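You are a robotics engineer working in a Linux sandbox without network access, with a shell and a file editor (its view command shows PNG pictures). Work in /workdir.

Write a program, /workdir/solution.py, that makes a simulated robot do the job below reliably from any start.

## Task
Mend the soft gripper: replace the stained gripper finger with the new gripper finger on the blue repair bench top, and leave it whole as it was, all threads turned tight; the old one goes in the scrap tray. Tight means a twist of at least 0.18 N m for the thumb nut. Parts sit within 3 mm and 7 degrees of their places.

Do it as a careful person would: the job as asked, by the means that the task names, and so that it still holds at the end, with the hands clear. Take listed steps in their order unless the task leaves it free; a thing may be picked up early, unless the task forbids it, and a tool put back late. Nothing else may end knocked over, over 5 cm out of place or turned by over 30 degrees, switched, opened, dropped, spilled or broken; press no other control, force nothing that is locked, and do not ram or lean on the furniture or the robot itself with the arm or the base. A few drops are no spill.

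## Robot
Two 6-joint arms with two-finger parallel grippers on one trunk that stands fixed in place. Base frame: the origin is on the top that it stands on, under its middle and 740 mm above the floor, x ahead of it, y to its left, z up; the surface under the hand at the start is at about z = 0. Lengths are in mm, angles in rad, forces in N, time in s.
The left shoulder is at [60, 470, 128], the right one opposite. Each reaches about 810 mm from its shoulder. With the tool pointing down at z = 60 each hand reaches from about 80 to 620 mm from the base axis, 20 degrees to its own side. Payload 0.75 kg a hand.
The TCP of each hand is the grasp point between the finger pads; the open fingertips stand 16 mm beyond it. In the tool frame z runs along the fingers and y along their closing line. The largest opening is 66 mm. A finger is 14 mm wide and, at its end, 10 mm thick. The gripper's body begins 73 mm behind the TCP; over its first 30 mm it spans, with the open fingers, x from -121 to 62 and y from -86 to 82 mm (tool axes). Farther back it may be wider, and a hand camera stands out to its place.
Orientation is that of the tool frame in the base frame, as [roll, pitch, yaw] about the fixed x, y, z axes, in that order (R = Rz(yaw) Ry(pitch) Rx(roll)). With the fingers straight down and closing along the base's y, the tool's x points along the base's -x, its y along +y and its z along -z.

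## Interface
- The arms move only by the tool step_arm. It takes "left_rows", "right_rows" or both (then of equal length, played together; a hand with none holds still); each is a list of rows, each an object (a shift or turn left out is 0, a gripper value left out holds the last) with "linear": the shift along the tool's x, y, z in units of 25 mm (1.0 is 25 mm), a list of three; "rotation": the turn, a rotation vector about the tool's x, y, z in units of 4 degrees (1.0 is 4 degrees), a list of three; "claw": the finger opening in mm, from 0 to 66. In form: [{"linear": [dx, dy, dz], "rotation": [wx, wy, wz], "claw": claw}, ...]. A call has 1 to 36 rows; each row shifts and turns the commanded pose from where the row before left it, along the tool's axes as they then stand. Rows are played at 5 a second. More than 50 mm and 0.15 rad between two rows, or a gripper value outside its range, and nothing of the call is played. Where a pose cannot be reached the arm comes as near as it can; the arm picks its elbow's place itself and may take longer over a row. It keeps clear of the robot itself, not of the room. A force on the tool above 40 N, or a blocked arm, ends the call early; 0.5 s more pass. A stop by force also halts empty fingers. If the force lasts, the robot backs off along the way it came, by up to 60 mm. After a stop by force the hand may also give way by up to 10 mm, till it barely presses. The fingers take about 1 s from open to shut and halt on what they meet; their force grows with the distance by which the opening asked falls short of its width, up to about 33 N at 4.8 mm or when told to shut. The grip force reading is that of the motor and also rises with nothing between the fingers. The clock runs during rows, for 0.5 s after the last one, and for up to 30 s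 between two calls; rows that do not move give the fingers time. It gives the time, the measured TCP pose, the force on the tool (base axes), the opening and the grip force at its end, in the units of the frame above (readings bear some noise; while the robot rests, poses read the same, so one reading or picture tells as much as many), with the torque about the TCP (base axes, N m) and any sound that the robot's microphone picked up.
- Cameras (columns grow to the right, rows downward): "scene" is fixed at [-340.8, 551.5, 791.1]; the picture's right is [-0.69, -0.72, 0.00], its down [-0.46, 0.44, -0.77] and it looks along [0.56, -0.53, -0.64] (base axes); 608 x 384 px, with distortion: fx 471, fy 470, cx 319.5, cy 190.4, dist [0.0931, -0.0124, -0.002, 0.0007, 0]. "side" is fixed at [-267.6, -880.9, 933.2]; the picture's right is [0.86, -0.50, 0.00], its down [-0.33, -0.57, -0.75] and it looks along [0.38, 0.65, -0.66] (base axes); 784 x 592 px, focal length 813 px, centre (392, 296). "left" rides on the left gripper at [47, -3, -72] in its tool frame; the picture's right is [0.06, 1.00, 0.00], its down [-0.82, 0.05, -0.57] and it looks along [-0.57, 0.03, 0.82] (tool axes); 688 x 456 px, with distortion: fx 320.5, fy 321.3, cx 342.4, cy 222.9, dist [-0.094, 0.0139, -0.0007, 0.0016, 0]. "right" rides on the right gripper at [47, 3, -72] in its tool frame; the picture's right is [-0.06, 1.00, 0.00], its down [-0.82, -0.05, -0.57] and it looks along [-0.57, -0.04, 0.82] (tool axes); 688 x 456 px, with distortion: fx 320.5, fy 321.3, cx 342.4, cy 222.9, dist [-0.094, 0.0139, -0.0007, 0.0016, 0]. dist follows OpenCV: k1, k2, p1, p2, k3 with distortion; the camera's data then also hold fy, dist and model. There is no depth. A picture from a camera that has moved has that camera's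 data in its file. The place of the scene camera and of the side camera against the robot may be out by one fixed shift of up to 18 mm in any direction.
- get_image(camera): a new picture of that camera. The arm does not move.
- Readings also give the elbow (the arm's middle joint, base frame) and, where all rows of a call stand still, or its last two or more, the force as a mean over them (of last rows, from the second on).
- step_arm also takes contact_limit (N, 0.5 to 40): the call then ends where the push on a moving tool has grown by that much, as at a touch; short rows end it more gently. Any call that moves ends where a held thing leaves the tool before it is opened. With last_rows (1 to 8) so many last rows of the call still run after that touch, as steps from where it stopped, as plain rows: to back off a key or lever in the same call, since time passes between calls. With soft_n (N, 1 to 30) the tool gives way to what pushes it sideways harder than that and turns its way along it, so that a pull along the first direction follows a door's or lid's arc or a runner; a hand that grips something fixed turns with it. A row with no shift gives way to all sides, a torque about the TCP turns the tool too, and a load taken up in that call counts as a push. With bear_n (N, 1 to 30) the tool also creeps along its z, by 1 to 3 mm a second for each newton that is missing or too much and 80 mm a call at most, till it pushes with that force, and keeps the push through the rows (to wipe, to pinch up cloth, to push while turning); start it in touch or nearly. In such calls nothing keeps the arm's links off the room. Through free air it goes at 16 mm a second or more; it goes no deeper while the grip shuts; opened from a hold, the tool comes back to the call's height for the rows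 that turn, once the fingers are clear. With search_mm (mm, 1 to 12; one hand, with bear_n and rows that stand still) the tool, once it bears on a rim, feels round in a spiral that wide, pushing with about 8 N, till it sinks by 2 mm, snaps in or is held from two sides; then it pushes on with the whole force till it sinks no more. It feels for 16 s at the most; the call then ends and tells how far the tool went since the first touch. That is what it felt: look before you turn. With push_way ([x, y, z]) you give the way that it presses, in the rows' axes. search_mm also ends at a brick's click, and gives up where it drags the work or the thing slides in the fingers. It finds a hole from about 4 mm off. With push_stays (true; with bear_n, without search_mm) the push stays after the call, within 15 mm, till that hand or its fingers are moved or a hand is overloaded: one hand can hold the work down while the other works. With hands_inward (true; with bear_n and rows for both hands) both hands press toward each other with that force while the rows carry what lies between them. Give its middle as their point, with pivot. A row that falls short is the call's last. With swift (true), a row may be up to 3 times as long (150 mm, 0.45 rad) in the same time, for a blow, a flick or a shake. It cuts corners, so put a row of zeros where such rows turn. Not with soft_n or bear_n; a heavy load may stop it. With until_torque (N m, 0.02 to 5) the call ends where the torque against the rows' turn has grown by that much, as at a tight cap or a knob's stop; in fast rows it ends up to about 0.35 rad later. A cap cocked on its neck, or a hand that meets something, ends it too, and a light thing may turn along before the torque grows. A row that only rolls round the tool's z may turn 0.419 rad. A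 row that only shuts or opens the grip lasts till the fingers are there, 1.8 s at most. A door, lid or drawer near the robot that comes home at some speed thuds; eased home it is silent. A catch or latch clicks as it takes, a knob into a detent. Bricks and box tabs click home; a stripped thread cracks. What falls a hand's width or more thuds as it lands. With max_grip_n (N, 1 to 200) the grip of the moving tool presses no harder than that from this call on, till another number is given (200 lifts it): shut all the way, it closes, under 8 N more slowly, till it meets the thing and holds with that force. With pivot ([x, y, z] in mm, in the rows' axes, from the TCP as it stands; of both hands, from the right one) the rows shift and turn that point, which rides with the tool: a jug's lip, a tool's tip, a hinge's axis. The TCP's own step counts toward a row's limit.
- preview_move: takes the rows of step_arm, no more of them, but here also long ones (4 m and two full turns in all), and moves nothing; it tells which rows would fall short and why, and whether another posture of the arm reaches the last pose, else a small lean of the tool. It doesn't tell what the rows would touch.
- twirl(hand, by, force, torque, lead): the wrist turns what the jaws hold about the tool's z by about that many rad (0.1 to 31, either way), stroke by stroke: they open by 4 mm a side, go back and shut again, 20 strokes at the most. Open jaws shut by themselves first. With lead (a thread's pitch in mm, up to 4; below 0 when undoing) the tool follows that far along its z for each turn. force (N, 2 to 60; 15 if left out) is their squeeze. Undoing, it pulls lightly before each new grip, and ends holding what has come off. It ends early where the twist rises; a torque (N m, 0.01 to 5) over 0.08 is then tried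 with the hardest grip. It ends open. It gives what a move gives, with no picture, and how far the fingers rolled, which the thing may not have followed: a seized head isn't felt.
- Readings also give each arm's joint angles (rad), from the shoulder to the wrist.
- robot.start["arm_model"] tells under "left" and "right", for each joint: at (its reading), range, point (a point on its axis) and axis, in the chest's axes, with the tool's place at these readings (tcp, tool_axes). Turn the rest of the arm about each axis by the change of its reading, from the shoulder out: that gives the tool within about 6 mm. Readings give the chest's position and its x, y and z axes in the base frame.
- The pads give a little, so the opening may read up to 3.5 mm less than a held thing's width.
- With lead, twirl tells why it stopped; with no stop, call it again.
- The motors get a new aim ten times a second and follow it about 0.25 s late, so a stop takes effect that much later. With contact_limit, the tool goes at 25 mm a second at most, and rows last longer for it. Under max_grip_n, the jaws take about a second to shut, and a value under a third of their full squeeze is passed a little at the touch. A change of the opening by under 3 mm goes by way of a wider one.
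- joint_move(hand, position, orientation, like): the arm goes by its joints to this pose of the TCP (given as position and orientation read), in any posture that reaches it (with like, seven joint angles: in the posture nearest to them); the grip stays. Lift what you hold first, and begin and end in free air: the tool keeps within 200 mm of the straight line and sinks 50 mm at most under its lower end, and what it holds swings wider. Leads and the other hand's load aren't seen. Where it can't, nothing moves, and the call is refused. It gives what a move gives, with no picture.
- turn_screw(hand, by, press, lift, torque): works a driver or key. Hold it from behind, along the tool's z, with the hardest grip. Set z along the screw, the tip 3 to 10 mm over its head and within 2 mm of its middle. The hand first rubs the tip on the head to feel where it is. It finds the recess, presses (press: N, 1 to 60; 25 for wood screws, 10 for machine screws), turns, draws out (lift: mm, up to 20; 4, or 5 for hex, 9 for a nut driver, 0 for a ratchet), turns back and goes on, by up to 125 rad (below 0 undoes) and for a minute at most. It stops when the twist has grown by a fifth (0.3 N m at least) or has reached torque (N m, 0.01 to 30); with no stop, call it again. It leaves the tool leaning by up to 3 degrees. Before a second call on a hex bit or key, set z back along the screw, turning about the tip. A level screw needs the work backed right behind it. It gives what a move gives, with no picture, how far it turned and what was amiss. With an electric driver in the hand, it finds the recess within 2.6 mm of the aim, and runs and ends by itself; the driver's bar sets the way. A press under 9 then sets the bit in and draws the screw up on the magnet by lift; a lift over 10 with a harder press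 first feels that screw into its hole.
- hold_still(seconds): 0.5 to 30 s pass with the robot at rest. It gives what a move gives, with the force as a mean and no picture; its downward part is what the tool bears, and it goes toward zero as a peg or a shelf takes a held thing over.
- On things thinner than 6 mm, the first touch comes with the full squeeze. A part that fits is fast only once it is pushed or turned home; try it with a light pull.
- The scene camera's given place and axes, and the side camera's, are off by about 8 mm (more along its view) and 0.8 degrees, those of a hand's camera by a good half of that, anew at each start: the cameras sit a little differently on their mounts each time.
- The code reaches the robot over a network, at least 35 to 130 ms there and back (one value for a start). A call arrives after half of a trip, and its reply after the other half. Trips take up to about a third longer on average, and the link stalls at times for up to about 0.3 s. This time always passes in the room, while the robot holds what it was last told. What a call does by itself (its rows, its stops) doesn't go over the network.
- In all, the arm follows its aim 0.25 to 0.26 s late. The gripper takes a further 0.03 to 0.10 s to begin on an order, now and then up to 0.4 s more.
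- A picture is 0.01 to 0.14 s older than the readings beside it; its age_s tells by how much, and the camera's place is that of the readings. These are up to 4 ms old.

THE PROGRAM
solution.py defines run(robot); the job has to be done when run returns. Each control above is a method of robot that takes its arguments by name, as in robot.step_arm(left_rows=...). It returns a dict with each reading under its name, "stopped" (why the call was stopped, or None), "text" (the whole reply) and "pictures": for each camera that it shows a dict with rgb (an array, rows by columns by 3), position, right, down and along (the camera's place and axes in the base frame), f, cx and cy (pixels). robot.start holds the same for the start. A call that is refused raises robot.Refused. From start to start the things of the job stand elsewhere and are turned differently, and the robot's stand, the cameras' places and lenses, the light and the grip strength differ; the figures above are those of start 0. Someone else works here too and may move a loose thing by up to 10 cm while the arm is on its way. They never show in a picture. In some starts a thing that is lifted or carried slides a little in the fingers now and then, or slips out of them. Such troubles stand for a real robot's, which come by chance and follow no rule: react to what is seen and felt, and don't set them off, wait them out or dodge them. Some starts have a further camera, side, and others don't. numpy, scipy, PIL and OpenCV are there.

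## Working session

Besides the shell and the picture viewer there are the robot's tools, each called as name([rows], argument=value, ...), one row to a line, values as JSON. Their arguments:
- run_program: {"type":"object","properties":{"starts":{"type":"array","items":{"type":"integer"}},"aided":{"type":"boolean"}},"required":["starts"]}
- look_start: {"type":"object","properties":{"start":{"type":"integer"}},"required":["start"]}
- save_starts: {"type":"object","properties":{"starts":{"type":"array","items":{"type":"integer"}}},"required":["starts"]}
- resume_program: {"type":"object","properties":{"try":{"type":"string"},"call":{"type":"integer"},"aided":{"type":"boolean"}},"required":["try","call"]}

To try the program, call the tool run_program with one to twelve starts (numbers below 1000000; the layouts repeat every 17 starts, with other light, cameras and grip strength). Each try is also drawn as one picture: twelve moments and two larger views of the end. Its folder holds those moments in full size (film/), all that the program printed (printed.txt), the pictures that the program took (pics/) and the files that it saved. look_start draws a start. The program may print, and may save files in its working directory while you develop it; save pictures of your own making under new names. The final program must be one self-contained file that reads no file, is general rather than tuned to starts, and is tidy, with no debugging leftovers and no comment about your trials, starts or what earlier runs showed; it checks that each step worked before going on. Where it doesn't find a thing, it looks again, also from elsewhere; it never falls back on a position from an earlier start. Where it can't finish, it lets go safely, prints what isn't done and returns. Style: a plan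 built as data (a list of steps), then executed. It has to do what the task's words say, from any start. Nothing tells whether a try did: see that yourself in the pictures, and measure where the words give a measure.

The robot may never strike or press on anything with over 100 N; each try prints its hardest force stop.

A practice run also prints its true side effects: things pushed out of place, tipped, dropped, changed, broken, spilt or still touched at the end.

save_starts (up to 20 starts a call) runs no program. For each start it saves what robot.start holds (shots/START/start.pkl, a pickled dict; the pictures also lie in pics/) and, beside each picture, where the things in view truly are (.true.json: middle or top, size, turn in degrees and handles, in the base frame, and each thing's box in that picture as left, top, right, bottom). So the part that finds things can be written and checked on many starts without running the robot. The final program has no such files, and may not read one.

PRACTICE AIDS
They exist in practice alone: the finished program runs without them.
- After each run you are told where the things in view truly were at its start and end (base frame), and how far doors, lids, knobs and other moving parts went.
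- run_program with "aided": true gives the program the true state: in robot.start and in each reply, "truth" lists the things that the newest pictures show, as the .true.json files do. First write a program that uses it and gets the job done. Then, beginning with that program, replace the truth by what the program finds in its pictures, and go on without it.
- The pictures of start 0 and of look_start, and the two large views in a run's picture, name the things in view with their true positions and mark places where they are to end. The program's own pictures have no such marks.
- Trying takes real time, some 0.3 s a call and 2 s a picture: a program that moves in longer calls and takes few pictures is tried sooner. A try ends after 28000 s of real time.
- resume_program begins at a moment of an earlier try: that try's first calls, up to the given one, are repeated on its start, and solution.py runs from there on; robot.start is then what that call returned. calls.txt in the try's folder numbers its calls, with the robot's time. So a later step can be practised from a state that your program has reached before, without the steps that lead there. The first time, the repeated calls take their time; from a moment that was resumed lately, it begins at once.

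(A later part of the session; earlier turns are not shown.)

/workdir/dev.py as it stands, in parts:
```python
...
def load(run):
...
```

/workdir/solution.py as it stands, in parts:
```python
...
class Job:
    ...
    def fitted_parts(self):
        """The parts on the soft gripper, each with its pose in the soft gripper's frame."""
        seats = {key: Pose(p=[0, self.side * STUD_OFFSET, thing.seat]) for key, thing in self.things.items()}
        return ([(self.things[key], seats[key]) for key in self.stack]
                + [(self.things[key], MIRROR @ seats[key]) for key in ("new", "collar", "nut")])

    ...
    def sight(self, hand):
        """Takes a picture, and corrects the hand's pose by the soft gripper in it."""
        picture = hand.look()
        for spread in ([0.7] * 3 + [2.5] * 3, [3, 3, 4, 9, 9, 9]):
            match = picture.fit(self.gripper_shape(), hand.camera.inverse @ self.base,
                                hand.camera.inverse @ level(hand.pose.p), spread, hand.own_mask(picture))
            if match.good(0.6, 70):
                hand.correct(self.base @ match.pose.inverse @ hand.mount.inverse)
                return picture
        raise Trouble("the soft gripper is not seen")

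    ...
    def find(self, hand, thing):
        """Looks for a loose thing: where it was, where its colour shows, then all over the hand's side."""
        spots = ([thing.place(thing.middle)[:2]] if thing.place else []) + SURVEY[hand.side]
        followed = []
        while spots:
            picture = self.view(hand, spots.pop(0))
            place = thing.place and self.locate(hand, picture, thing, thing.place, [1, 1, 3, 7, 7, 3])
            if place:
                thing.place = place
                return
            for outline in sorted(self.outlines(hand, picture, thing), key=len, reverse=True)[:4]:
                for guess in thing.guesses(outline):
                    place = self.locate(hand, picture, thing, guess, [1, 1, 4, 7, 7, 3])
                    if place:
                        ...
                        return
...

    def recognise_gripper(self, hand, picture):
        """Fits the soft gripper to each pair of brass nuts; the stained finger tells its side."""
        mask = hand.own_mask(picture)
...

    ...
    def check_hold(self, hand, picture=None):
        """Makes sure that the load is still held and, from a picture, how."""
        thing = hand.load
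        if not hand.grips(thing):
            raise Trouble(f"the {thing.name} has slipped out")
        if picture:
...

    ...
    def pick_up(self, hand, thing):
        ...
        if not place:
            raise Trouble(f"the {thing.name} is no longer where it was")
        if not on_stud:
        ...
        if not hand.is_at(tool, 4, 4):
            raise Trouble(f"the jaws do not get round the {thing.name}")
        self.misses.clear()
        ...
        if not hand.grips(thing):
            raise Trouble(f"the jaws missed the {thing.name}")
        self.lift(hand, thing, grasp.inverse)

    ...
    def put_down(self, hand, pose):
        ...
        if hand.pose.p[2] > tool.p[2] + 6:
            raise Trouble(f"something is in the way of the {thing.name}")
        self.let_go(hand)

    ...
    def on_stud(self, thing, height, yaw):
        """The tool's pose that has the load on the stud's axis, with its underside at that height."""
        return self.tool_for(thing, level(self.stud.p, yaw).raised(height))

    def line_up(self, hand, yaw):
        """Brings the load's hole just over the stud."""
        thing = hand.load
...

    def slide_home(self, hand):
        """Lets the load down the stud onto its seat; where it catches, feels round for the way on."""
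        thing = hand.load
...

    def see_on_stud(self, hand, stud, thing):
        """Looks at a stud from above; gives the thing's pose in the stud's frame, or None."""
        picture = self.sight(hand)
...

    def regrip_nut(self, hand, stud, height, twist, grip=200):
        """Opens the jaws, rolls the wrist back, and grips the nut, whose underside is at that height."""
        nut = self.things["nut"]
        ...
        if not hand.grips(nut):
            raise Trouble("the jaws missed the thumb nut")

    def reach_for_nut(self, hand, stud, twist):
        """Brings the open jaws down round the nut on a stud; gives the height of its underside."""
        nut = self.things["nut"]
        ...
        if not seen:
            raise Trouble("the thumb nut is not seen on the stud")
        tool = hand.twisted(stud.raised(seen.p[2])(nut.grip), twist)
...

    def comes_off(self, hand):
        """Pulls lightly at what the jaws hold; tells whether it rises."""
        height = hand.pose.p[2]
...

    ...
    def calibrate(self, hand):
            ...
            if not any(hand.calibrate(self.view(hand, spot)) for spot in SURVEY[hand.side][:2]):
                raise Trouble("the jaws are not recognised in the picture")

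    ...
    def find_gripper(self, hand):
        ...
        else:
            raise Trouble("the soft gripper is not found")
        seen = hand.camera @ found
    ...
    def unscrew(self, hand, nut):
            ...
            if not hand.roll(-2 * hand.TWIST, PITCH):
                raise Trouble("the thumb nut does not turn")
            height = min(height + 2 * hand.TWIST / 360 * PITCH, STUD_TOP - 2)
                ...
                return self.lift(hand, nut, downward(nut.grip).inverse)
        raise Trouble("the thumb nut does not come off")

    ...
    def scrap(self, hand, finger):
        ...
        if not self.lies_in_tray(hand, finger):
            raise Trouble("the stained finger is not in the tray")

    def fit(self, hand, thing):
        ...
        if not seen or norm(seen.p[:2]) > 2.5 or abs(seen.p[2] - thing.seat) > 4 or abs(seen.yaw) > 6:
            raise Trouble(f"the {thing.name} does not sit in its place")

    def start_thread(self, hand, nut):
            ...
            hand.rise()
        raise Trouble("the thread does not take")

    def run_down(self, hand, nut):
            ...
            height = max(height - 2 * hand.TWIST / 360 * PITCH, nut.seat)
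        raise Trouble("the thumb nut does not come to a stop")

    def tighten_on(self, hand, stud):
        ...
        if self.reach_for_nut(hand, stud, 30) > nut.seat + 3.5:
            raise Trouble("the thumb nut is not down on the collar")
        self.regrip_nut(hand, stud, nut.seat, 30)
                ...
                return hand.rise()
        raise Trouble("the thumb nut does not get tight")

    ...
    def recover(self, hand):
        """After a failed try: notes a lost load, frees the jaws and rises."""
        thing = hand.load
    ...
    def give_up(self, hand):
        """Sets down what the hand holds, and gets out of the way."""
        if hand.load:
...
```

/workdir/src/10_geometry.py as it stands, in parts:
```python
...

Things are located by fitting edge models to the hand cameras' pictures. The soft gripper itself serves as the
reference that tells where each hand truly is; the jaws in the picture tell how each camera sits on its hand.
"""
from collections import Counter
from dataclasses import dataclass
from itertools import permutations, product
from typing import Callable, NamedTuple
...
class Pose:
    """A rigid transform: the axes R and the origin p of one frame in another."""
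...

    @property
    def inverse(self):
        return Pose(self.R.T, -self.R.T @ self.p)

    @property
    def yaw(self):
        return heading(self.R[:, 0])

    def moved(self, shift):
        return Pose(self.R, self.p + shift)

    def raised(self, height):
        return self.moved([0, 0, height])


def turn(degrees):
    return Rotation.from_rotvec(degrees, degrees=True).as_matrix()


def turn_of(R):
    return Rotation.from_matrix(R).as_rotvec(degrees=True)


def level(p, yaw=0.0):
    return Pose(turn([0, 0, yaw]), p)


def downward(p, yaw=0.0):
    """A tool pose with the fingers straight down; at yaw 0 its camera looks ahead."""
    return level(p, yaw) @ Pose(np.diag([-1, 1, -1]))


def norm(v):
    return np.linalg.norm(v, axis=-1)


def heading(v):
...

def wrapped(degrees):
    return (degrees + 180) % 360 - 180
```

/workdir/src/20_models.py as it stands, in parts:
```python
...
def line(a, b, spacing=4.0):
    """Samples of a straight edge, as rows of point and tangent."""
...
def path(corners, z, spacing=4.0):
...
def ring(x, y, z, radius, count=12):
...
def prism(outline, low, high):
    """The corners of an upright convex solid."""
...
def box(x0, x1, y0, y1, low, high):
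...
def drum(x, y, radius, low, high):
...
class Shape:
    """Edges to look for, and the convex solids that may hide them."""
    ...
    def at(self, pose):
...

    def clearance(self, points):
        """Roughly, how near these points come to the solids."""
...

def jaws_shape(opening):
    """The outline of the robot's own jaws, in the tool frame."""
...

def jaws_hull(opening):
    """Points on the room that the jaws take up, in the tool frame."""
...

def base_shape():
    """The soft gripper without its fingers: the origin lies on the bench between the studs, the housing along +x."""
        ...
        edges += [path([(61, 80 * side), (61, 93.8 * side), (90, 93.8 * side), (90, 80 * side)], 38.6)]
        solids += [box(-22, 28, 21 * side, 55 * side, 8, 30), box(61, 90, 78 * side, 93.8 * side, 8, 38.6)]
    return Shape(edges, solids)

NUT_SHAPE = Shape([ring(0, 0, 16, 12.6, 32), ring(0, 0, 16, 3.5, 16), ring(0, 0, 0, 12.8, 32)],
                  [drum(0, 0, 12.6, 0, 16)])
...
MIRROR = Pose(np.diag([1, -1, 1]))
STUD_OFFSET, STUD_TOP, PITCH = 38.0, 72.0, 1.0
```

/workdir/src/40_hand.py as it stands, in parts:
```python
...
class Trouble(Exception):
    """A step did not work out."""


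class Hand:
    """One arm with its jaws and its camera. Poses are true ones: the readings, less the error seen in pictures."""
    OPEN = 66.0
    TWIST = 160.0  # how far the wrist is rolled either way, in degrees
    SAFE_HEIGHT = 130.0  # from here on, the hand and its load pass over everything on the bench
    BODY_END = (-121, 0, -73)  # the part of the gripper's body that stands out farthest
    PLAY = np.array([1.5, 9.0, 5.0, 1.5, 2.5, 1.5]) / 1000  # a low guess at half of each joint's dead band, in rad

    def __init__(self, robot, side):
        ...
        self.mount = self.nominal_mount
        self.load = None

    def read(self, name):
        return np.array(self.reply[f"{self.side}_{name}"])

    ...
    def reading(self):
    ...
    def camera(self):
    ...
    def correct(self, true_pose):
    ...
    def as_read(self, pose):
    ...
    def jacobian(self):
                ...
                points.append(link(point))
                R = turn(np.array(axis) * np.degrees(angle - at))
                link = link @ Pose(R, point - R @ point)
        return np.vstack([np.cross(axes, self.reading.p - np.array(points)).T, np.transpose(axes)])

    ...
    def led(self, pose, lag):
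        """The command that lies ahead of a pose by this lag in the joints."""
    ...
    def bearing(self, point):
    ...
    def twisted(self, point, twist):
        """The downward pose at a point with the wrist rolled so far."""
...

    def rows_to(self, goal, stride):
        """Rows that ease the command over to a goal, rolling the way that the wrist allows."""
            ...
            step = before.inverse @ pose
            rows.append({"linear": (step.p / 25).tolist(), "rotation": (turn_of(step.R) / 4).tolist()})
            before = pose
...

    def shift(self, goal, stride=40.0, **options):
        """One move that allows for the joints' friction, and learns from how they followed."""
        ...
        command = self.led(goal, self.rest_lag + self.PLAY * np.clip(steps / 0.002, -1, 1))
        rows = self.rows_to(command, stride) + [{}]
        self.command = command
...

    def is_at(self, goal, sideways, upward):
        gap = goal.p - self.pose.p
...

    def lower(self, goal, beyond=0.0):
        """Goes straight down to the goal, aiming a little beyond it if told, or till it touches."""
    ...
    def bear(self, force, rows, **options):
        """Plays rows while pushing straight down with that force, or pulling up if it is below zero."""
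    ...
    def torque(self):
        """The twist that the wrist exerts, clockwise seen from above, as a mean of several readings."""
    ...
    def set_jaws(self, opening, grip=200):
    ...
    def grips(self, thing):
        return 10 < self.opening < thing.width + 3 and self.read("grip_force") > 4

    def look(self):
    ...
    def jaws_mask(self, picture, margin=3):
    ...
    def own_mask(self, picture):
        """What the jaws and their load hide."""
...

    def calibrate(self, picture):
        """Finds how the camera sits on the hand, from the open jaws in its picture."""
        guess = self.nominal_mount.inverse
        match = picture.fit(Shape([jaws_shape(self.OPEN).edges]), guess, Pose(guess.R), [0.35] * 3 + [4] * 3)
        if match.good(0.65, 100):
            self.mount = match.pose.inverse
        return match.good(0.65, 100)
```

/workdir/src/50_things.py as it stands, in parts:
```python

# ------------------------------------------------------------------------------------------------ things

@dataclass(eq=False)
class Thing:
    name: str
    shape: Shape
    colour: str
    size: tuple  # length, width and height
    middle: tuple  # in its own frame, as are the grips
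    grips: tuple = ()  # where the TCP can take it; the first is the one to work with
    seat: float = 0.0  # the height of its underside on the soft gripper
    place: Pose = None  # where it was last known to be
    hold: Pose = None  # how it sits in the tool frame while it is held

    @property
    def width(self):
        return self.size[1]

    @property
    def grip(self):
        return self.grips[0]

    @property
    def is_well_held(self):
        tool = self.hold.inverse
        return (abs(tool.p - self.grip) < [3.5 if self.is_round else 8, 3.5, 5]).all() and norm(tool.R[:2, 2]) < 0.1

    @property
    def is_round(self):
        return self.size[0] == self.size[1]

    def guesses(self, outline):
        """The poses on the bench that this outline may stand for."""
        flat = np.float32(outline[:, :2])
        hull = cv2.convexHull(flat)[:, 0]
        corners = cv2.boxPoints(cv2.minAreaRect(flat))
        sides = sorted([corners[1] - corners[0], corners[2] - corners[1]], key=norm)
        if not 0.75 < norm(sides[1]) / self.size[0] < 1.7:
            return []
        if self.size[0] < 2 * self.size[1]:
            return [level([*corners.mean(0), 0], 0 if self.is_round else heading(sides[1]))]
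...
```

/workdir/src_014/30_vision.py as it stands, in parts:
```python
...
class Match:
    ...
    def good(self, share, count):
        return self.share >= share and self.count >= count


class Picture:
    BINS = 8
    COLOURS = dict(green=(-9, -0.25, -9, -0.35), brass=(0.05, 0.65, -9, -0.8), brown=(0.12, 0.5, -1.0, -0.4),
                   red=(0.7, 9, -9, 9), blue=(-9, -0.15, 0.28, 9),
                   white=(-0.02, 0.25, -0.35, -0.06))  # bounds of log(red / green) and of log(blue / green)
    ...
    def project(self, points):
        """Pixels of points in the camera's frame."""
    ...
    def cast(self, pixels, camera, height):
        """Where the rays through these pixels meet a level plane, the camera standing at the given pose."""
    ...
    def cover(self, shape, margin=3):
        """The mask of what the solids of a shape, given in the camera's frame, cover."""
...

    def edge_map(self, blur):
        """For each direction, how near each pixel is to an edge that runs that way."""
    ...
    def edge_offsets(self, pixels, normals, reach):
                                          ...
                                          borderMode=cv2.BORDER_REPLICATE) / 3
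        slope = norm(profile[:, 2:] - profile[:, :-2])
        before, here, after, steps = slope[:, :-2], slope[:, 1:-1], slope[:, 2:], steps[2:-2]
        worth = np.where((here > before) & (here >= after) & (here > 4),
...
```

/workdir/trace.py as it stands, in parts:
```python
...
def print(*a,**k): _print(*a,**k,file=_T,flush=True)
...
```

```bash
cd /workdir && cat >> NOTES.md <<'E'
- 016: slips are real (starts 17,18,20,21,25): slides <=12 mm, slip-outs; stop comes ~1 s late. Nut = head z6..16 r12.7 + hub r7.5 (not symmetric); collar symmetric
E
python3 - <<'E'
def sub(f,a,b):
    s=open(f).read(); assert s.count(a)==1,(f,a,s.count(a)); open(f,'w').write(s.replace(a,b))
def between(f,a,b,new):
    s=open(f).read(); i=s.index(a); j=s.index(b,i) if b else len(s); open(f,'w').write(s[:i]+new+s[j:])
f='src/10_geometry.py'
sub(f,'from dataclasses import dataclass\n','from contextlib import suppress\nfrom dataclasses import dataclass\nfrom functools import cached_property\n')
sub(f,'''        return self.moved([0, 0, height])
''','''        return self.moved([0, 0, height])

    def at_height(self, height):
        return self.raised(height - self.p[2])

    def backed(self, distance):
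        return self @ Pose(p=[0, 0, -distance])

    def turned_about(self, point, degrees):
        """This pose, turned about a point and axes of the frame that it is given in."""
        R = turn(degrees)
        return Pose(R, point - R @ point) @ self
''')
sub(f,'''def wrapped(''','''def slope(v):
    """How far a unit vector leans from the vertical, in degrees."""
    return np.degrees(np.arccos(np.clip(v[2], -1, 1)))


def wrapped(''')
f='src/20_models.py'
between(f,'    def clearance(','def jaws_shape','''    @property
    def corners(self):
        return np.vstack(self.solids)

    @cached_property
    def faces(self):
        return [ConvexHull(corners).equations for corners in self.solids]

    @cached_property
    def footprints(self):
        return [ConvexHull(corners[:, :2]).equations for corners in self.solids]

    def clearance(self, points):
        """Roughly, how near these points come to the solids."""
        return min((np.atleast_2d(points) @ f[:, :3].T + f[:, 3]).max(1).min() for f in self.faces)

    def lift_over(self, points, near):
        """How far these points have to be raised to be above the bench, and above the solids that near to them."""
        tops = np.zeros(len(points))
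        for corners, sides in zip(self.solids, self.footprints):
            over = (points[:, :2] @ sides[:, :2].T + sides[:, 2]).max(1) < near
            tops[over] = np.maximum(tops[over], corners[:, 2].max())
        return (tops - points[:, 2]).max()

    def hides(self, points, eye):
        hidden = np.zeros(len(points), bool)
        for faces in self.faces:
            inside = -(points @ faces[:, :3].T + faces[:, 3] + 0.5)
            rate = (eye - points) @ faces[:, :3].T + 1e-9
            enters = np.where(rate < 0, inside / rate, 0).max(1)
            hidden |= np.maximum(enters, 0) < np.where(rate > 0, inside / rate, 1).min(1)
        return hidden


''')
between(f,'def jaws_hull','def base_shape','''def hand_hull(opening):
    """Points on the room that the jaws and the front of the gripper's body take up, in the tool frame."""
    heights = np.arange(16, -56, -4)
    widths = np.interp(heights, (-48, -30, 16), (27, 18, 7))
    depths = np.interp(heights, (-45, -30, 0, 16), (28, 22, 12, 10))
    jaws = [(a * width, side * (opening / 2 + b * depth), z) for z, width, depth in zip(heights, widths, depths)
            for a in (-1, 0, 1) for b in (0, 1) for side in (-1, 1)]
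    return np.array(jaws + list(product(np.linspace(-121, 62, 10), np.linspace(-86, 86, 9), [-73])))


def finger_shape():
    """A gripper finger: the origin lies under its stud hole, the tip along -x, the gripping face toward +y."""
    outline = [(-115, 16), (28, 16), (28, -16), (-14, -16), (-115, 10), (-115, 16)]
    edges = [line((x, y, 0), (x, y, 20)) for x, y in ((28, 16), (28, -16))]
    for z in (0, 20):
        edges += [path(outline, z, 3), ring(0, 0, z, 3.5, 16), ring(19, 0, z, 2.8, 12),
                  line((-15, -12, z), (-15, 12, z), 3)]
    return Shape(edges, [prism(outline[:-1], 0, 20)])


def tray_shape():
    edges, solids = [], [box(-90, 90, -60, 60, 0, 4)]
    for side in (-1, 1):
        edges += [line((-80, 64 * side, 29), (80, 64 * side, 29)), line((94 * side, -50, 29), (94 * side, 50, 29))]
        solids += [box(-94, 94, 59 * side, 64 * side, 0, 29), box(89 * side, 94 * side, -64, 64, 0, 29)]
    return Shape(edges, solids)


''')
sub(f,'''box(61, 90, 78 * side, 93.8 * side, 8, 38.6)]''','''box(61, 90, 78 * side, 93.8 * side, 8, 38.6),
                   drum(0, STUD_OFFSET * side, 3, 30, STUD_TOP)]''')
between(f,'NUT_SHAPE =',None,'''STUD_OFFSET, STUD_TOP, PITCH = 38.0, 72.0, 1.0
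MIRROR = Pose(np.diag([1, -1, 1]))
NUT_SHAPE = Shape([ring(0, 0, z, 12.7, 32) for z in (6, 16)] + [ring(0, 0, z, 7.6, 20) for z in (0, 6)]
                  + [ring(0, 0, z, 3.5, 16) for z in (0, 16)], [drum(0, 0, 12.6, 6, 16), drum(0, 0, 7.6, 0, 8)])
COLLAR_SHAPE = Shape([ring(0, 0, z, radius, count) for z in (0, 14) for radius, count in ((13.7, 32), (3.6, 16))],
                     [drum(0, 0, 13.6, 0, 14)])
FINGER_SHAPE, TRAY_SHAPE, BASE_SHAPE = finger_shape(), tray_shape(), base_shape()
''')
f='src/30_vision.py'
sub(f,'''        return self.share >= share and self.count >= count
''','''        return self.share >= share and self.count >= count

    @property
    def evidence(self):
        """How much more of the shape is borne out than chance would give."""
        return (self.share - 0.4) * np.sqrt(self.count)
''')
sub(f,'''    def edge_map(self''','''    def outline_poses(self, pixels, camera, corners, attitudes, highest):
        """Compares an outline with what a convex solid would show in each attitude, lying on the bench or up to
        that much higher. Gives the misfit in pixels and the pose for the attitude that fits best."""
        angles = np.arange(24) * np.pi / 12
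        ways = np.array([np.cos(angles), np.sin(angles)])
        centre = (pixels.min(0) + pixels.max(0)) / 2
        turned = corners @ attitudes.transpose(0, 2, 1)
        heights = -turned[..., 2].min(1)
        middles = self.cast(np.tile(centre, (len(heights), 1)), camera, heights[:, None])
        seen = ((pixels - centre) @ ways).max(0) + 0.5
        shown = ((self.project(camera.inverse(turned + middles[:, None])) - centre) @ ways).max(1)
        unshifted = np.eye(24) - ways.T @ ways / 12
        sizes = (shown @ unshifted @ seen) / ((shown @ unshifted) ** 2).sum(1)
        sizes = np.clip(sizes, 1, 1 / (1 - min(highest / camera.p[2], 0.7)))
        gaps = seen - sizes[:, None] * shown
        misfits = (gaps @ unshifted).std(1)
        k = misfits.argmin()
        height = camera.p[2] - (camera.p[2] - heights[k]) / sizes[k]
        return misfits[k], Pose(attitudes[k], self.cast(centre + ways @ gaps[k] / 12, camera, height)[0])

    def edge_map(self''')
sub(f,'slope = norm(profile[:, 2:] - profile[:, :-2])\n        before, here, after, steps = slope[:, :-2], slope[:, 1:-1], slope[:, 2:], steps[2:-2]','change = norm(profile[:, 2:] - profile[:, :-2])\n        before, here, after, steps = change[:, :-2], change[:, 1:-1], change[:, 2:], steps[2:-2]')

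f='src/40_hand.py'
sub(f,'''    """A step did not work out."""
''','''    """A step did not work out."""


class OutOfReach(Trouble):
    """This hand cannot get at a thing; the other one may."""
''')
sub(f,'''    BODY_END = (-121, 0, -73)  # the part of the gripper's body that stands out farthest
''','''    PITCHES = (-52, 32)  # how far the hand can lean about its closing line before its body meets the bench
''')
sub(f,'''        self.load = None

''','''        self.load = None
        self.came_from = self.pose

''')
sub(f,'''                R = turn(np.array(axis) * np.degrees(angle - at))
                link = link @ Pose(R, point - R @ point)
''','''                link = link @ Pose().turned_about(point, np.array(axis) * np.degrees(angle - at))
''')
between(f,'    def rows_to(','    def shift(','''    def way(self, start, goal, stride=40.0, stride_degrees=7.5):
        """Poses that ease over from a start to a goal, rolling the way that the wrist allows."""
        roll = self.twist(goal) - self.twist(start) + self.bearing(goal.p) - self.bearing(start.p)
        lean = turn_of(turn([0, 0, -roll]) @ goal.R @ start.R.T)
        count = max(norm(goal.p - start.p) / stride, (abs(roll) + norm(lean)) / stride_degrees)
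        t = np.linspace(0, 1, 1 + (int(np.ceil(count * 1.5)) if count > 1 else 1))
        return [Pose(turn([0, 0, roll * s]) @ turn(lean * s) @ start.R, start.p + s * (goal.p - start.p))
                for s in t * t * (3 - 2 * t)]

    @staticmethod
    def rows(poses):
        steps = [before.inverse @ pose for before, pose in zip(poses, poses[1:])]
        return [{"linear": (step.p / 25).tolist(), "rotation": (turn_of(step.R) / 4).tolist()} for step in steps]

    def reaches(self, goal):
        """Asks whether the arm could come down to this pose from above."""
        above, low = (self.as_read(goal.at_height(z)) for z in (self.SAFE_HEIGHT, goal.p[2] - 6))
        poses = self.way(self.command, above, 100, 30) + self.way(above, low, 100)[1:]
        return "fall short" not in self.robot.preview_move(**{self.side + "_rows": self.rows(poses)})["text"]

    def play(self, rows, **options):
        """Plays rows; tells whether they ran to their end."""
        for first in range(0, len(rows), 36):
            self.came_from = self.pose
            self.reply = self.robot.step_arm(**{self.side + "_rows": rows[first:first + 36]}, **options)
            if self.reply["stopped"] or "out of reach" in self.reply["text"]:
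                self.settle()
                return False
        return True

    def settle(self):
        """Sets the command to where the hand has got to, so that the arm neither pushes nor pulls."""
        for self.command in (self.led(self.reading, self.rest_lag), self.reading):
            with suppress(self.robot.Refused):
                self.reply = self.robot.joint_move(
                    hand=self.side, position=self.command.p.tolist(), like=self.read("joint angles").tolist(),
                    orientation=Rotation.from_matrix(self.command.R).as_euler("xyz").tolist())
                return

''')
sub(f,'rows = self.rows_to(command, stride) + [{}]','rows = self.rows(self.way(self.command, command, stride)) + [{}]')
between(f,'    def is_at(','    def lower(','''    def is_at(self, goal, sideways, upward, degrees=2.0):
        gap, twist = goal.p - self.pose.p, norm(turn_of(goal.R @ self.pose.R.T))
        return norm(gap[:2]) <= sideways and abs(gap[2]) <= upward and twist <= degrees

    def go(self, goal, sideways=15.0, upward=15.0, stride=40.0, degrees=2.0):
        """Moves through free air, and corrects what the soft joints leave over."""
        for _ in range(4):
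            if self.is_at(goal, sideways, upward, degrees):
                return
            if not (self.shift(goal, stride, contact_limit=25) if stride <= 8 else self.shift(goal, stride)):
                raise Trouble(f"the {self.side} hand was stopped on its way")
            stride = min(stride, 8)
        if not self.is_at(goal, sideways + 10, upward + 10, degrees + 3):
            raise Trouble(f"the {self.side} hand does not get to {np.round(goal.p)}")

    def rise(self, height=SAFE_HEIGHT, slack=15.0):
        if self.pose.p[2] < height - slack:
            self.go(self.pose.at_height(height), upward=slack, stride=20, degrees=4)

    def travel(self, goal):
        """Goes up, across and down again."""
        if not self.is_at(goal, 15, np.inf, 4):
            self.rise()
            self.go(goal.at_height(max(goal.p[2], self.SAFE_HEIGHT)), degrees=4)
        self.go(goal, stride=25, degrees=4)

''')
between(f,'    def calibrate(',None,'''    def calibrate(self, picture):
        """Finds how the camera sits on the hand, from the open jaws in its picture."""
        jaws, nominal = Shape([jaws_shape(self.OPEN).edges]), self.nominal_mount.inverse
        for shift in [(0, 0, 0), *product((-9, 9), repeat=3)]:
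            guess = nominal.moved(shift)
            match = picture.fit(jaws, guess, Pose(guess.R), [0.35] * 3 + [4] * 3)
            if match.good(0.68, 100):
                self.mount = match.pose.inverse
                return True
        return False
''')
open('src/50_things.py','w').write('''

# ------------------------------------------------------------------------------------------------ things

UP, DOWN, LEFT, RIGHT = (0, 0, 1), (0, 0, -1), (0, 1, 0), (0, -1, 0)
GRIP_HEIGHT = 20.0  # of the TCP above the underside of what it holds


def attitudes(rolls, pitches, step):
    """Groups of rotation matrices: for each roll, every pitch and heading."""
    return [Rotation.from_euler("xyz", list(product([roll], pitches, range(0, 360, step))), degrees=True).as_matrix()
            for roll in rolls]


@dataclass(eq=False)
class Thing:
    name: str
    shape: Shape
    colour: str
    width: float
    middle: tuple  # in its own frame, as are the next two
    grips: tuple  # points that the jaws can close on; the first is the one to work with
    ups: tuple  # the sides that may be up when it is put down
    attitudes: list  # how it may come to lie
    seat: float = 0.0  # the height of its underside on the soft gripper
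    is_round: bool = False
    is_threaded: bool = False
    place: Pose = None  # where it is known to be
    lost_at: np.ndarray = None  # where to look first if its place is not known
    hold: Pose = None  # how it sits in the tool frame while it is held
    hold_is_seen: bool = False

    @property
    def grasp(self):
        """The tool's pose in the thing's frame for working with it."""
        return downward([*self.grips[0][:2], GRIP_HEIGHT])

    @property
    def is_well_held(self):
        offset = self.hold(self.grasp.p)
        return (self.hold_is_seen and (abs(offset) < [3.5 if self.is_round else 8, 3.5, 5]).all()
                and slope(-self.hold.R[:, 2]) < (4 if self.is_threaded else 8))

    def found_at(self, pose):
        """Notes its place. A round thing that stands almost level is taken to stand level."""
        lean = slope(pose.R[:, 2])
        if self.is_round and lean > 90 and DOWN in self.ups:
            pose, lean = pose @ Pose().turned_about(self.middle, [180, 0, 0]), 180 - lean
        if self.is_round and not 10 < lean < 170:
            pose = Pose(turn([180 * (lean > 90), 0, 0]), pose(self.middle)) @ Pose(p=np.negative(self.middle))
        self.place = pose

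    def guesses(self, picture, camera, pixels, highest):
        """The poses in which it would show an outline most like this one, on the bench or up to that much higher."""
        corners = self.shape.corners - self.middle
        fits = [picture.outline_poses(pixels, camera, corners, group, height)
                for group in self.attitudes for height in sorted({0, highest})]
        fits = fits[:1] + sorted(fits[1:], key=lambda fit: fit[0])[:7]
        return [pose @ Pose(p=np.negative(self.middle)) for misfit, pose in fits if misfit < 0.2 * np.ptp(pixels, axis=0).max()]

    def slid(self):
        """Ways that it may sit after sliding between the jaws."""
        return [self.hold.turned_about(self.hold(self.grips[0]), [0, pitch, 0]).moved([0, 0, depth])
                for pitch, depth in ((0, 0), (0, 8), *product((-15, 15, -35, 35, -55, 55, -80, 80), [5]))]

    def grasps(self, yaw):
        """Tool poses for taking it where it lies, each with a cost. A round thing that stands level leaves the
        heading free; the given one is then preferred."""
        R, lowest = self.place.R, self.place(self.shape.corners)[:, 2].min()
        is_free = self.is_round and abs(R[2, 2]) > 0.95
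        frame = turn([0, 0, yaw if is_free else heading(R[:, 2 if self.is_round else 0])])
        if not self.is_round and slope(R[:, 2]) < 8:
            frame = R
        is_up = min(slope(R @ up) for up in self.ups) < 15
        pitches = [0] if is_up or not self.is_round else [0, 16, -30, *Hand.PITCHES]
        for (rank, grip), turned, pitch, spare in product(enumerate(self.grips), range(-180, 180, 15 if is_free else 180),
                                                          pitches, (0, 6)):
            point, tilt = self.place(grip), np.radians(pitch)
            depth = (point[2] - lowest - 4 - 7 * abs(np.sin(tilt))) / np.cos(tilt)
            tool = (Pose(frame, point) @ downward([0, 0, 0], turned) @ Pose(turn([0, pitch, 0]))
                    @ Pose(p=[5 * np.sin(tilt), 0, min(depth, 12) - 16 - spare]))
            left_over = self.levelling(tool.inverse @ self.place)[1]
            yield 40 * (rank + (spare > 0)) + abs(turned) / 10 + abs(pitch) / 5 + max(left_over, 15), tool

    def levelling(self, hold):
        """The hand's lean that brings the thing nearest to standing right, and the tilt that it is left with."""
        options = []
        for up in self.ups:
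            way = -hold.R @ up
            pitch = -np.degrees(np.arctan2(way[0], way[2]))
            leans = [turn([0, angle, 0]) for angle in (np.clip(pitch, *Hand.PITCHES), *Hand.PITCHES)]
            leans += [turn([roll, 0, 0]) for roll in (-68, 68) if not self.is_round]
            options += [(lean, slope(lean @ way)) for lean in leans]
        return min(options, key=lambda option: option[1] + norm(turn_of(option[0])) / 5)


def things_for(side):
    """The things of the job, for a stained finger on that side (+1 or -1) of the soft gripper."""
    finger = dict(shape=FINGER_SHAPE if side < 0 else FINGER_SHAPE.at(MIRROR), width=32, middle=(-43.5, -side, 10),
                  grips=[(x, -side * y, 10) for x, y in ((4, 0), (-32, 1.5), (-52, 4))], seat=30,
                  attitudes=attitudes((0, 180), [0], 4) + attitudes(range(0, 360, 30), (-25, -12, 0, 12, 25), 6))
    return dict(
        nut=Thing("thumb nut", NUT_SHAPE, "brass", 26, (0, 0, 8), [(0, 0, 11)], [UP],
                  attitudes((0, 180, 90, 48, 25, 70, 115, 135, 155), [0], 10), 64, is_round=True, is_threaded=True),
        collar=Thing("collar", COLLAR_SHAPE, "blue", 28, (0, 0, 7), [(0, 0, 7)], [UP, DOWN],
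                     attitudes((0, 90, 18, 36, 54, 72), [0], 10), 50, is_round=True),
        old=Thing("stained finger", colour="brown", ups=[UP, DOWN, LEFT, RIGHT], **finger),
        new=Thing("new finger", colour="green", ups=[UP], **finger),
        tray=Thing("scrap tray", TRAY_SHAPE, "red", 130, (0, 0, 15), [], [UP], attitudes([0], [0], 3)))
''')
E
cat > src/60_job.py <<'E'


# ------------------------------------------------------------------------------------------------ the job

VIEW_HEIGHT = 220.0
REST = dict(left=(190, 310, VIEW_HEIGHT), right=(250, -290, VIEW_HEIGHT))
SURVEY = dict(left=[(110, 230), (260, 220), (30, 280), (200, 60), (90, 70), (340, 90), (220, 380)],
              right=[(130, -250), (280, -200), (200, -40), (30, -230), (90, -70), (340, -60), (280, -360)])
SET_ASIDE = dict(left=(-40, 10, -90), right=(90, 155, 25, -40))  # how far ahead of the studs things are put down
TIGHT = 0.18  # N m


class Job:
    def __init__(self, robot):
        self.robot = robot
        self.hands = {side: Hand(robot, side) for side in ("left", "right")}
        self.base = None  # the pose of the soft gripper
        self.side = -1  # of the stained finger
        self.things = things_for(self.side)
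        self.stack = ["old", "collar", "nut"]  # what is on the stud
        self.blocked = []  # tool poses that the hand did not get down to

    # ---- knowing where things are

    @property
    def stud(self):
        return self.base @ Pose(p=[0, self.side * STUD_OFFSET, 0])

    def key_of(self, thing):
        return next(key for key in self.things if self.things[key] is thing)

    def is_fitted(self, thing):
        return self.key_of(thing) in self.stack

    def fitted_parts(self):
        """The parts on the soft gripper, each with its pose in the soft gripper's frame."""
        seats = {key: Pose(p=[0, self.side * STUD_OFFSET, thing.seat]) for key, thing in self.things.items()}
        return ([(self.things[key], seats[key]) for key in self.stack]
                + [(self.things[key], MIRROR @ seats[key]) for key in ("new", "collar", "nut")])

    def gripper_shape(self):
        return sum((thing.shape.at(seat) for thing, seat in self.fitted_parts()), BASE_SHAPE)

    def others(self, thing):
        """All parts but this one, each with its pose."""
        return ([(part, self.base @ seat) for part, seat in self.fitted_parts()]
                + [(part, part.place) for part in self.things.values() if part.place and part is not thing])

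    def obstacles(self, thing):
        return sum((part.shape.at(place) for part, place in self.others(thing)), BASE_SHAPE.at(self.base))

    def correct_pose(self, hand, picture):
        """Corrects the hand's pose by the soft gripper in its picture; tells whether that was seen."""
        eye, matches = hand.camera.inverse, []
        for spread in ([0.7] * 3 + [2.5] * 3, [3, 3, 4, 9, 9, 9], [3, 3, 4, 14, 14, 9]):
            matches.append(picture.fit(self.gripper_shape(), eye @ self.base, eye @ level(hand.pose.p), spread,
                                       hand.own_mask(picture)))
            if matches[-1].good(0.64, 70):
                break
        match = max(matches, key=lambda match: match.evidence)
        if match.good(0.54, 70):
            hand.correct(self.base @ match.pose.inverse @ hand.mount.inverse)
        return match.good(0.54, 70)

    def sight(self, hand):
        picture = hand.look()
        if not self.correct_pose(hand, picture):
            raise Trouble("the soft gripper is not seen")
        return picture

    def locate(self, hand, picture, thing, guesses, spread, least=0.5):
        """The pose near one of the guesses in which the picture shows a thing best, or None."""
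        spread = np.array(spread, float) * [1, 1, not thing.is_round, 1, 1, 1]
        mask = hand.jaws_mask(picture, 1) if thing is hand.load else hand.own_mask(picture)
        eye, coloured, matches = hand.camera.inverse, picture.coloured(thing.colour), []
        for guess in guesses:
            match = picture.fit(thing.shape, eye @ guess, eye @ Pose(guess.R, guess(thing.middle)), spread, mask)
            covered = picture.cover(thing.shape.at(match.pose), 0) & ~mask
            if match.good(least, 24) and covered.any() and coloured[covered].mean() > 0.25:
                matches.append(match)
        return hand.camera @ max(matches, key=lambda match: match.evidence).pose if matches else None

    def patches(self, hand, picture, thing):
        """The largest patches of a thing's colour that are neither other parts nor printed on the leaflet: the
        outline of each, about where it lies, and whether that is at the soft gripper."""
        alike = ("brass", "brown") if thing.colour in ("brass", "brown") else (thing.colour,)
        twins = sum((part.shape.at(place) for part, place in self.others(thing) if part.colour in alike), Shape())
        mask = hand.own_mask(picture) | picture.cover(twins.at(hand.camera.inverse), 5)
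        found = []
        for pixels, on_white in picture.patches(thing.colour, mask):
            spot = picture.cast(pixels, hand.camera, 15).mean(0)
            at_gripper = self.obstacles_at_gripper().clearance(spot) < 35
            if (at_gripper or not on_white) and norm(spot - hand.shoulder) < 700 and spot[0] > -120:
                found.append((pixels, spot, at_gripper))
        return sorted(found, key=lambda patch: -len(patch[0]))[:3]

    def obstacles_at_gripper(self):
        return self.gripper_shape().at(self.base)

    def recognise(self, hand, picture, thing):
        """Looks for a loose thing in a picture, in any attitude; notes its place and tells whether it was seen."""
        patches = self.patches(hand, picture, thing)
        if any(at_gripper for _, _, at_gripper in patches):
            sighted = self.correct_pose(hand, picture)
            patches = [patch for patch in self.patches(hand, picture, thing) if sighted or not patch[2]]
        guesses = [thing.place] if thing.place else []
        for pixels, _, at_gripper in patches:
            guesses += thing.guesses(picture, hand.camera, pixels, 75 * at_gripper)
        twins = [place(part.middle) for part, place in self.others(thing) if part.colour == thing.colour]
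        guesses = [guess for guess in guesses if all(norm(guess(thing.middle) - twin) > 18 for twin in twins)]
        place = self.locate(hand, picture, thing, guesses, [2.5, 2.5, 4, 6, 6, 4], 0.55)
        if place:
            thing.found_at(place)
        return bool(place)

    def view(self, hand, spot, turned=False):
        """Takes a picture of a spot on the bench, looking ahead or else away from the shoulder."""
        facing = level([*spot[:2], VIEW_HEIGHT], hand.bearing(np.r_[spot[:2], 0]) if turned else 0)
        x, y, z = facing([-60, 0, 0])
        hand.rise()
        with suppress(Trouble):
            hand.travel(downward([np.clip(x, 70 if abs(y) < 150 else -40, 310), y, z], facing.yaw))
        return hand.look()

    def find(self, hand, thing):
        """Looks for a loose thing: where it was, where its colour shows, then all over the hand's side."""
        first = thing.place(thing.middle) if thing.place else thing.lost_at
        views = [(first, turned) for turned in (False, True) if first is not None]
        views += [(spot, turned) for turned in (False, True) for spot in SURVEY[hand.side]]
        followed = []
        while views:
            picture = self.view(hand, *views.pop(0))
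            if self.recognise(hand, picture, thing):
                return
            for _, spot, _ in reversed(self.patches(hand, picture, thing)):
                if len(followed) < 6 and all(norm(spot - other) > 40 for other in followed):
                    followed.append(spot)
                    views[:0] = [(spot, False), (spot, True)]
        raise OutOfReach(f"the {hand.side} hand does not find the {thing.name}")

    def recognise_gripper(self, hand, picture):
        """Fits the soft gripper to each pair of brass nuts; the stained finger tells its side."""
        mask = hand.own_mask(picture)
        nuts = [picture.cast(pixels, hand.camera, 76).mean(0) for pixels, _ in picture.patches("brass", mask)]
        eye = hand.camera.inverse
        for a, b in permutations(nuts, 2):
            if abs(norm(a - b) - 2 * STUD_OFFSET) < 15:
                guess = level([*(a + b)[:2] / 2, 0], heading(a - b) - 90)
                match = picture.fit(self.gripper_shape(), eye @ guess, eye @ guess.raised(76), [3, 3, 3, 4, 4, 8], mask)
                if match.good(0.62, 200):
                    green = [picture.coloured("green")[picture.cover(FINGER_SHAPE.at(
                        match.pose @ Pose(p=[0, side * STUD_OFFSET, 30])), 0)].sum() for side in (-1, 1)]
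                    self.side = -1 if green[0] < green[1] else 1
                    self.things = things_for(self.side)
                    return match.pose
        return None

    def see_on_stud(self, hand, stud, thing):
        """Looks at a stud from above; gives the thing's pose in the stud's frame, or None."""
        picture = self.sight(hand)
        place = self.locate(hand, picture, thing, [stud.raised(thing.seat + 2)], [0.7, 0.7, 3, 1, 1, 4])
        return stud.inverse @ place if place else None

    # ---- taking, carrying and putting down

    def check_hold(self, hand, picture=None):
        """Makes sure that the load is still held and, from a picture, how."""
        thing = hand.load
        if not hand.grips(thing):
            raise Trouble(f"the {thing.name} has slipped out")
        if picture:
            place = (self.locate(hand, picture, thing, [hand.pose @ thing.hold], [1.5, 1.5, 1, 2, 2, 2], 0.66)
                     or self.locate(hand, picture, thing, [hand.pose @ hold for hold in thing.slid()], [5, 6, 4, 4, 4, 4]))
            thing.hold_is_seen = bool(place)
            if place:
                thing.hold = hand.pose.inverse @ place

    def choose(self, hand, options):
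        """The cheapest option (a cost, a tool pose and more) that the arm reaches. Poses cost extra if they were
        blocked before, or if the gripper's body comes near the leaflet behind the soft gripper."""
        def cost(option):
            tool = option[1]
            x, y, _ = self.base.inverse(tool([-121, 0, -73]))
            blocked = sum(norm(tool.p - other.p) < 4 and norm(turn_of(tool.R @ other.R.T)) < 20 for other in self.blocked)
            return option[0] + 60 * blocked + (y > -100) * max(0, x - 170) / 2

        options = [option for option in options if abs(hand.twist(option[1])) <= hand.TWIST]
        for option in sorted(options, key=cost)[:40]:
            if hand.reaches(option[1]):
                return option[1:]
        raise OutOfReach(f"the {hand.side} arm does not reach there")

    def working_yaw(self, hand, thing, point):
        """The hand's heading for fitting a thing: the nut is to be screwed on with one long roll."""
        return hand.bearing(point) + hand.TWIST - 2 if thing.is_threaded else self.base.yaw

    def choose_grasp(self, hand, thing):
        """A tool pose for taking a loose thing, and an opening with which the jaws have room there."""
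        obstacles, hulls = self.obstacles(thing), {spare: hand_hull(thing.width + spare) for spare in (20, 11)}
        grasps = thing.grasps(self.working_yaw(hand, thing, thing.place(thing.middle)))
        return self.choose(hand, [(cost - spare / 2 + 50 * max(0, 3 - obstacles.clearance(tool(hull))), tool,
                                   thing.width + spare) for (cost, tool), (spare, hull) in product(grasps, hulls.items())])

    def hover_over_loose(self, hand, thing):
        """Brings the open jaws over a loose thing and looks again from close by; gives the pose to grasp it at."""
        tool, opening = self.choose_grasp(hand, thing)
        for _ in range(3):
            hand.set_jaws(opening)
            hand.travel(tool.backed(55))
            if not self.recognise(hand, hand.look(), thing):
                raise Trouble(f"the {thing.name} is no longer where it was")
            tool, opening = self.choose_grasp(hand, thing)
            if hand.is_at(tool.backed(55), 20, 20, 18) and abs(opening - hand.opening) < 3:
                return tool
        raise Trouble(f"it is not clear how the {thing.name} lies")

    def hover_over_fitted(self, hand, thing):
        """Brings the open jaws over the uppermost thing on the stud; gives the pose to grasp it at."""
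        tool = self.stud.raised(thing.seat) @ thing.grasp
        hand.set_jaws(thing.width + 20)
        hand.travel(tool.raised(55))
        seen = self.see_on_stud(hand, self.stud, thing)
        self.stack.pop()
        thing.place = self.stud.raised(thing.seat)
        if not seen:
            raise Trouble(f"the {thing.name} is not seen on the stud")
        return tool

    def take(self, hand, thing):
        """Picks a thing up from wherever it is, unless the hand has it already."""
        if hand.load is thing:
            return
        if not self.is_fitted(thing):
            self.find(hand, thing)
            if thing.is_threaded and norm(thing.place.p - self.stud.raised(thing.seat + 4).p) < 9:
                self.stack.append("nut")
                thing.place = None
        if self.is_fitted(thing) and thing.is_threaded:
            return self.unscrew(hand, thing)
        tool = self.hover_over_fitted(hand, thing) if self.is_fitted(thing) else self.hover_over_loose(hand, thing)
        self.blocked.append(tool)
        hand.go(tool.backed(32), 3, 8, 8)
        hand.go(tool.backed(17), 1.5, 4, 8)
        hand.lower(tool)
        if not hand.is_at(tool, 4, 4, 4):
            raise Trouble(f"the jaws do not get round the {thing.name}")
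        hand.set_jaws(0)
        if not hand.grips(thing):
            raise Trouble(f"the jaws missed the {thing.name}")
        self.blocked.pop()
        self.lift(hand, thing, Pose(tool.R, hand.pose.p).inverse @ thing.place)

    def take_well(self, hand, thing):
        """Takes a thing for fitting it. If it lies or sits awkwardly, it is stood in a clear place and taken anew."""
        for _ in range(5):
            self.take(hand, thing)
            if thing.is_well_held:
                return
            self.put_aside(hand)
        raise Trouble(f"the {thing.name} does not get well into the hand")

    def lift(self, hand, thing, hold):
        x, _, z = hold(thing.grips[0])
        hand.load, thing.place = thing, None
        thing.hold = hold.moved([x, 0, z] - hold(thing.grips[0]) if thing.is_round else 0)
        hand.rise(self.passing_height(hand, [hand.pose]), 6)
        self.check_hold(hand, hand.look())

    def bulk(self, hand):
        """Points on the hand and its load, in the tool frame."""
        return np.vstack([hand_hull(hand.opening), hand.load.hold(hand.load.shape.edges[:, :3])])

    def passing_height(self, hand, poses):
        """The lowest height of the TCP at which hand and load are well clear of everything in all these poses."""
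        bulk = self.bulk(hand)
        return 20 + self.obstacles(hand.load).lift_over(np.vstack([pose.at_height(0)(bulk) for pose in poses]), 15)

    def carry(self, hand, goal):
        """Takes the load to a goal, no higher than the things on the way call for. A finger is turned beside the
        soft gripper, where its tip has room."""
        legs = [goal]
        if not hand.load.is_round and not hand.is_at(goal, 80, np.inf, 20):
            beside = self.base([0, np.sign(hand.shoulder[1]) * 220, 0])
            legs = [hand.twisted(beside, hand.twist(hand.pose)), Pose(goal.R, beside), goal]
            if hand.is_at(goal, np.inf, np.inf, 20):
                legs = legs[1:]
        for leg in legs:
            height = self.passing_height(hand, hand.way(hand.pose, leg, 20))
            hand.rise(height, 7)
            hand.go(leg.at_height(max(height, leg.p[2])), 10, 9, degrees=4)
            self.check_hold(hand)
        hand.go(goal, 10, 9, 15, 4)

    def standing(self, hand, spot, yaw, obstacles):
        """The tool's pose, with that heading, that sets the load down at a spot as upright as the hand allows."""
        thing = hand.load
        tool = downward([0, 0, 0], yaw) @ Pose(thing.levelling(thing.hold)[0])
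        tool = tool.moved([*spot[:2], 0] - tool(thing.hold(thing.middle)))
        return tool.raised(obstacles.lift_over(tool(self.bulk(hand)), 0))

    def put_down(self, hand, spots, yaws, room):
        """Sets the load down at the best of these spots and headings, with that much room round it if possible."""
        thing, obstacles, bulk = hand.load, self.obstacles(hand.load), self.bulk(hand)

        def option(rank, spot, yaw):
            tool = self.standing(hand, spot, yaw, obstacles)
            cramped = max(0, room - obstacles.clearance(tool(bulk))) if room else 0
            return rank + 5 * cramped + abs(hand.twist(tool) - hand.twist(hand.pose)) / 30, tool, spot, yaw

        tool, spot, yaw = self.choose(hand, [option(rank, spot, yaw) for rank, spot in enumerate(spots) for yaw in yaws])
        self.carry(hand, tool.raised(22))
        self.check_hold(hand, hand.look())
        if not hand.is_at(tool := self.standing(hand, spot, yaw, obstacles), 12, 40, 8):
            self.carry(hand, tool.raised(22))
        hand.lower(tool, 2)
        self.check_hold(hand)
        if thing.hold_is_seen and hand.pose.p[2] > tool.p[2] + 10:
            self.blocked.append(tool)
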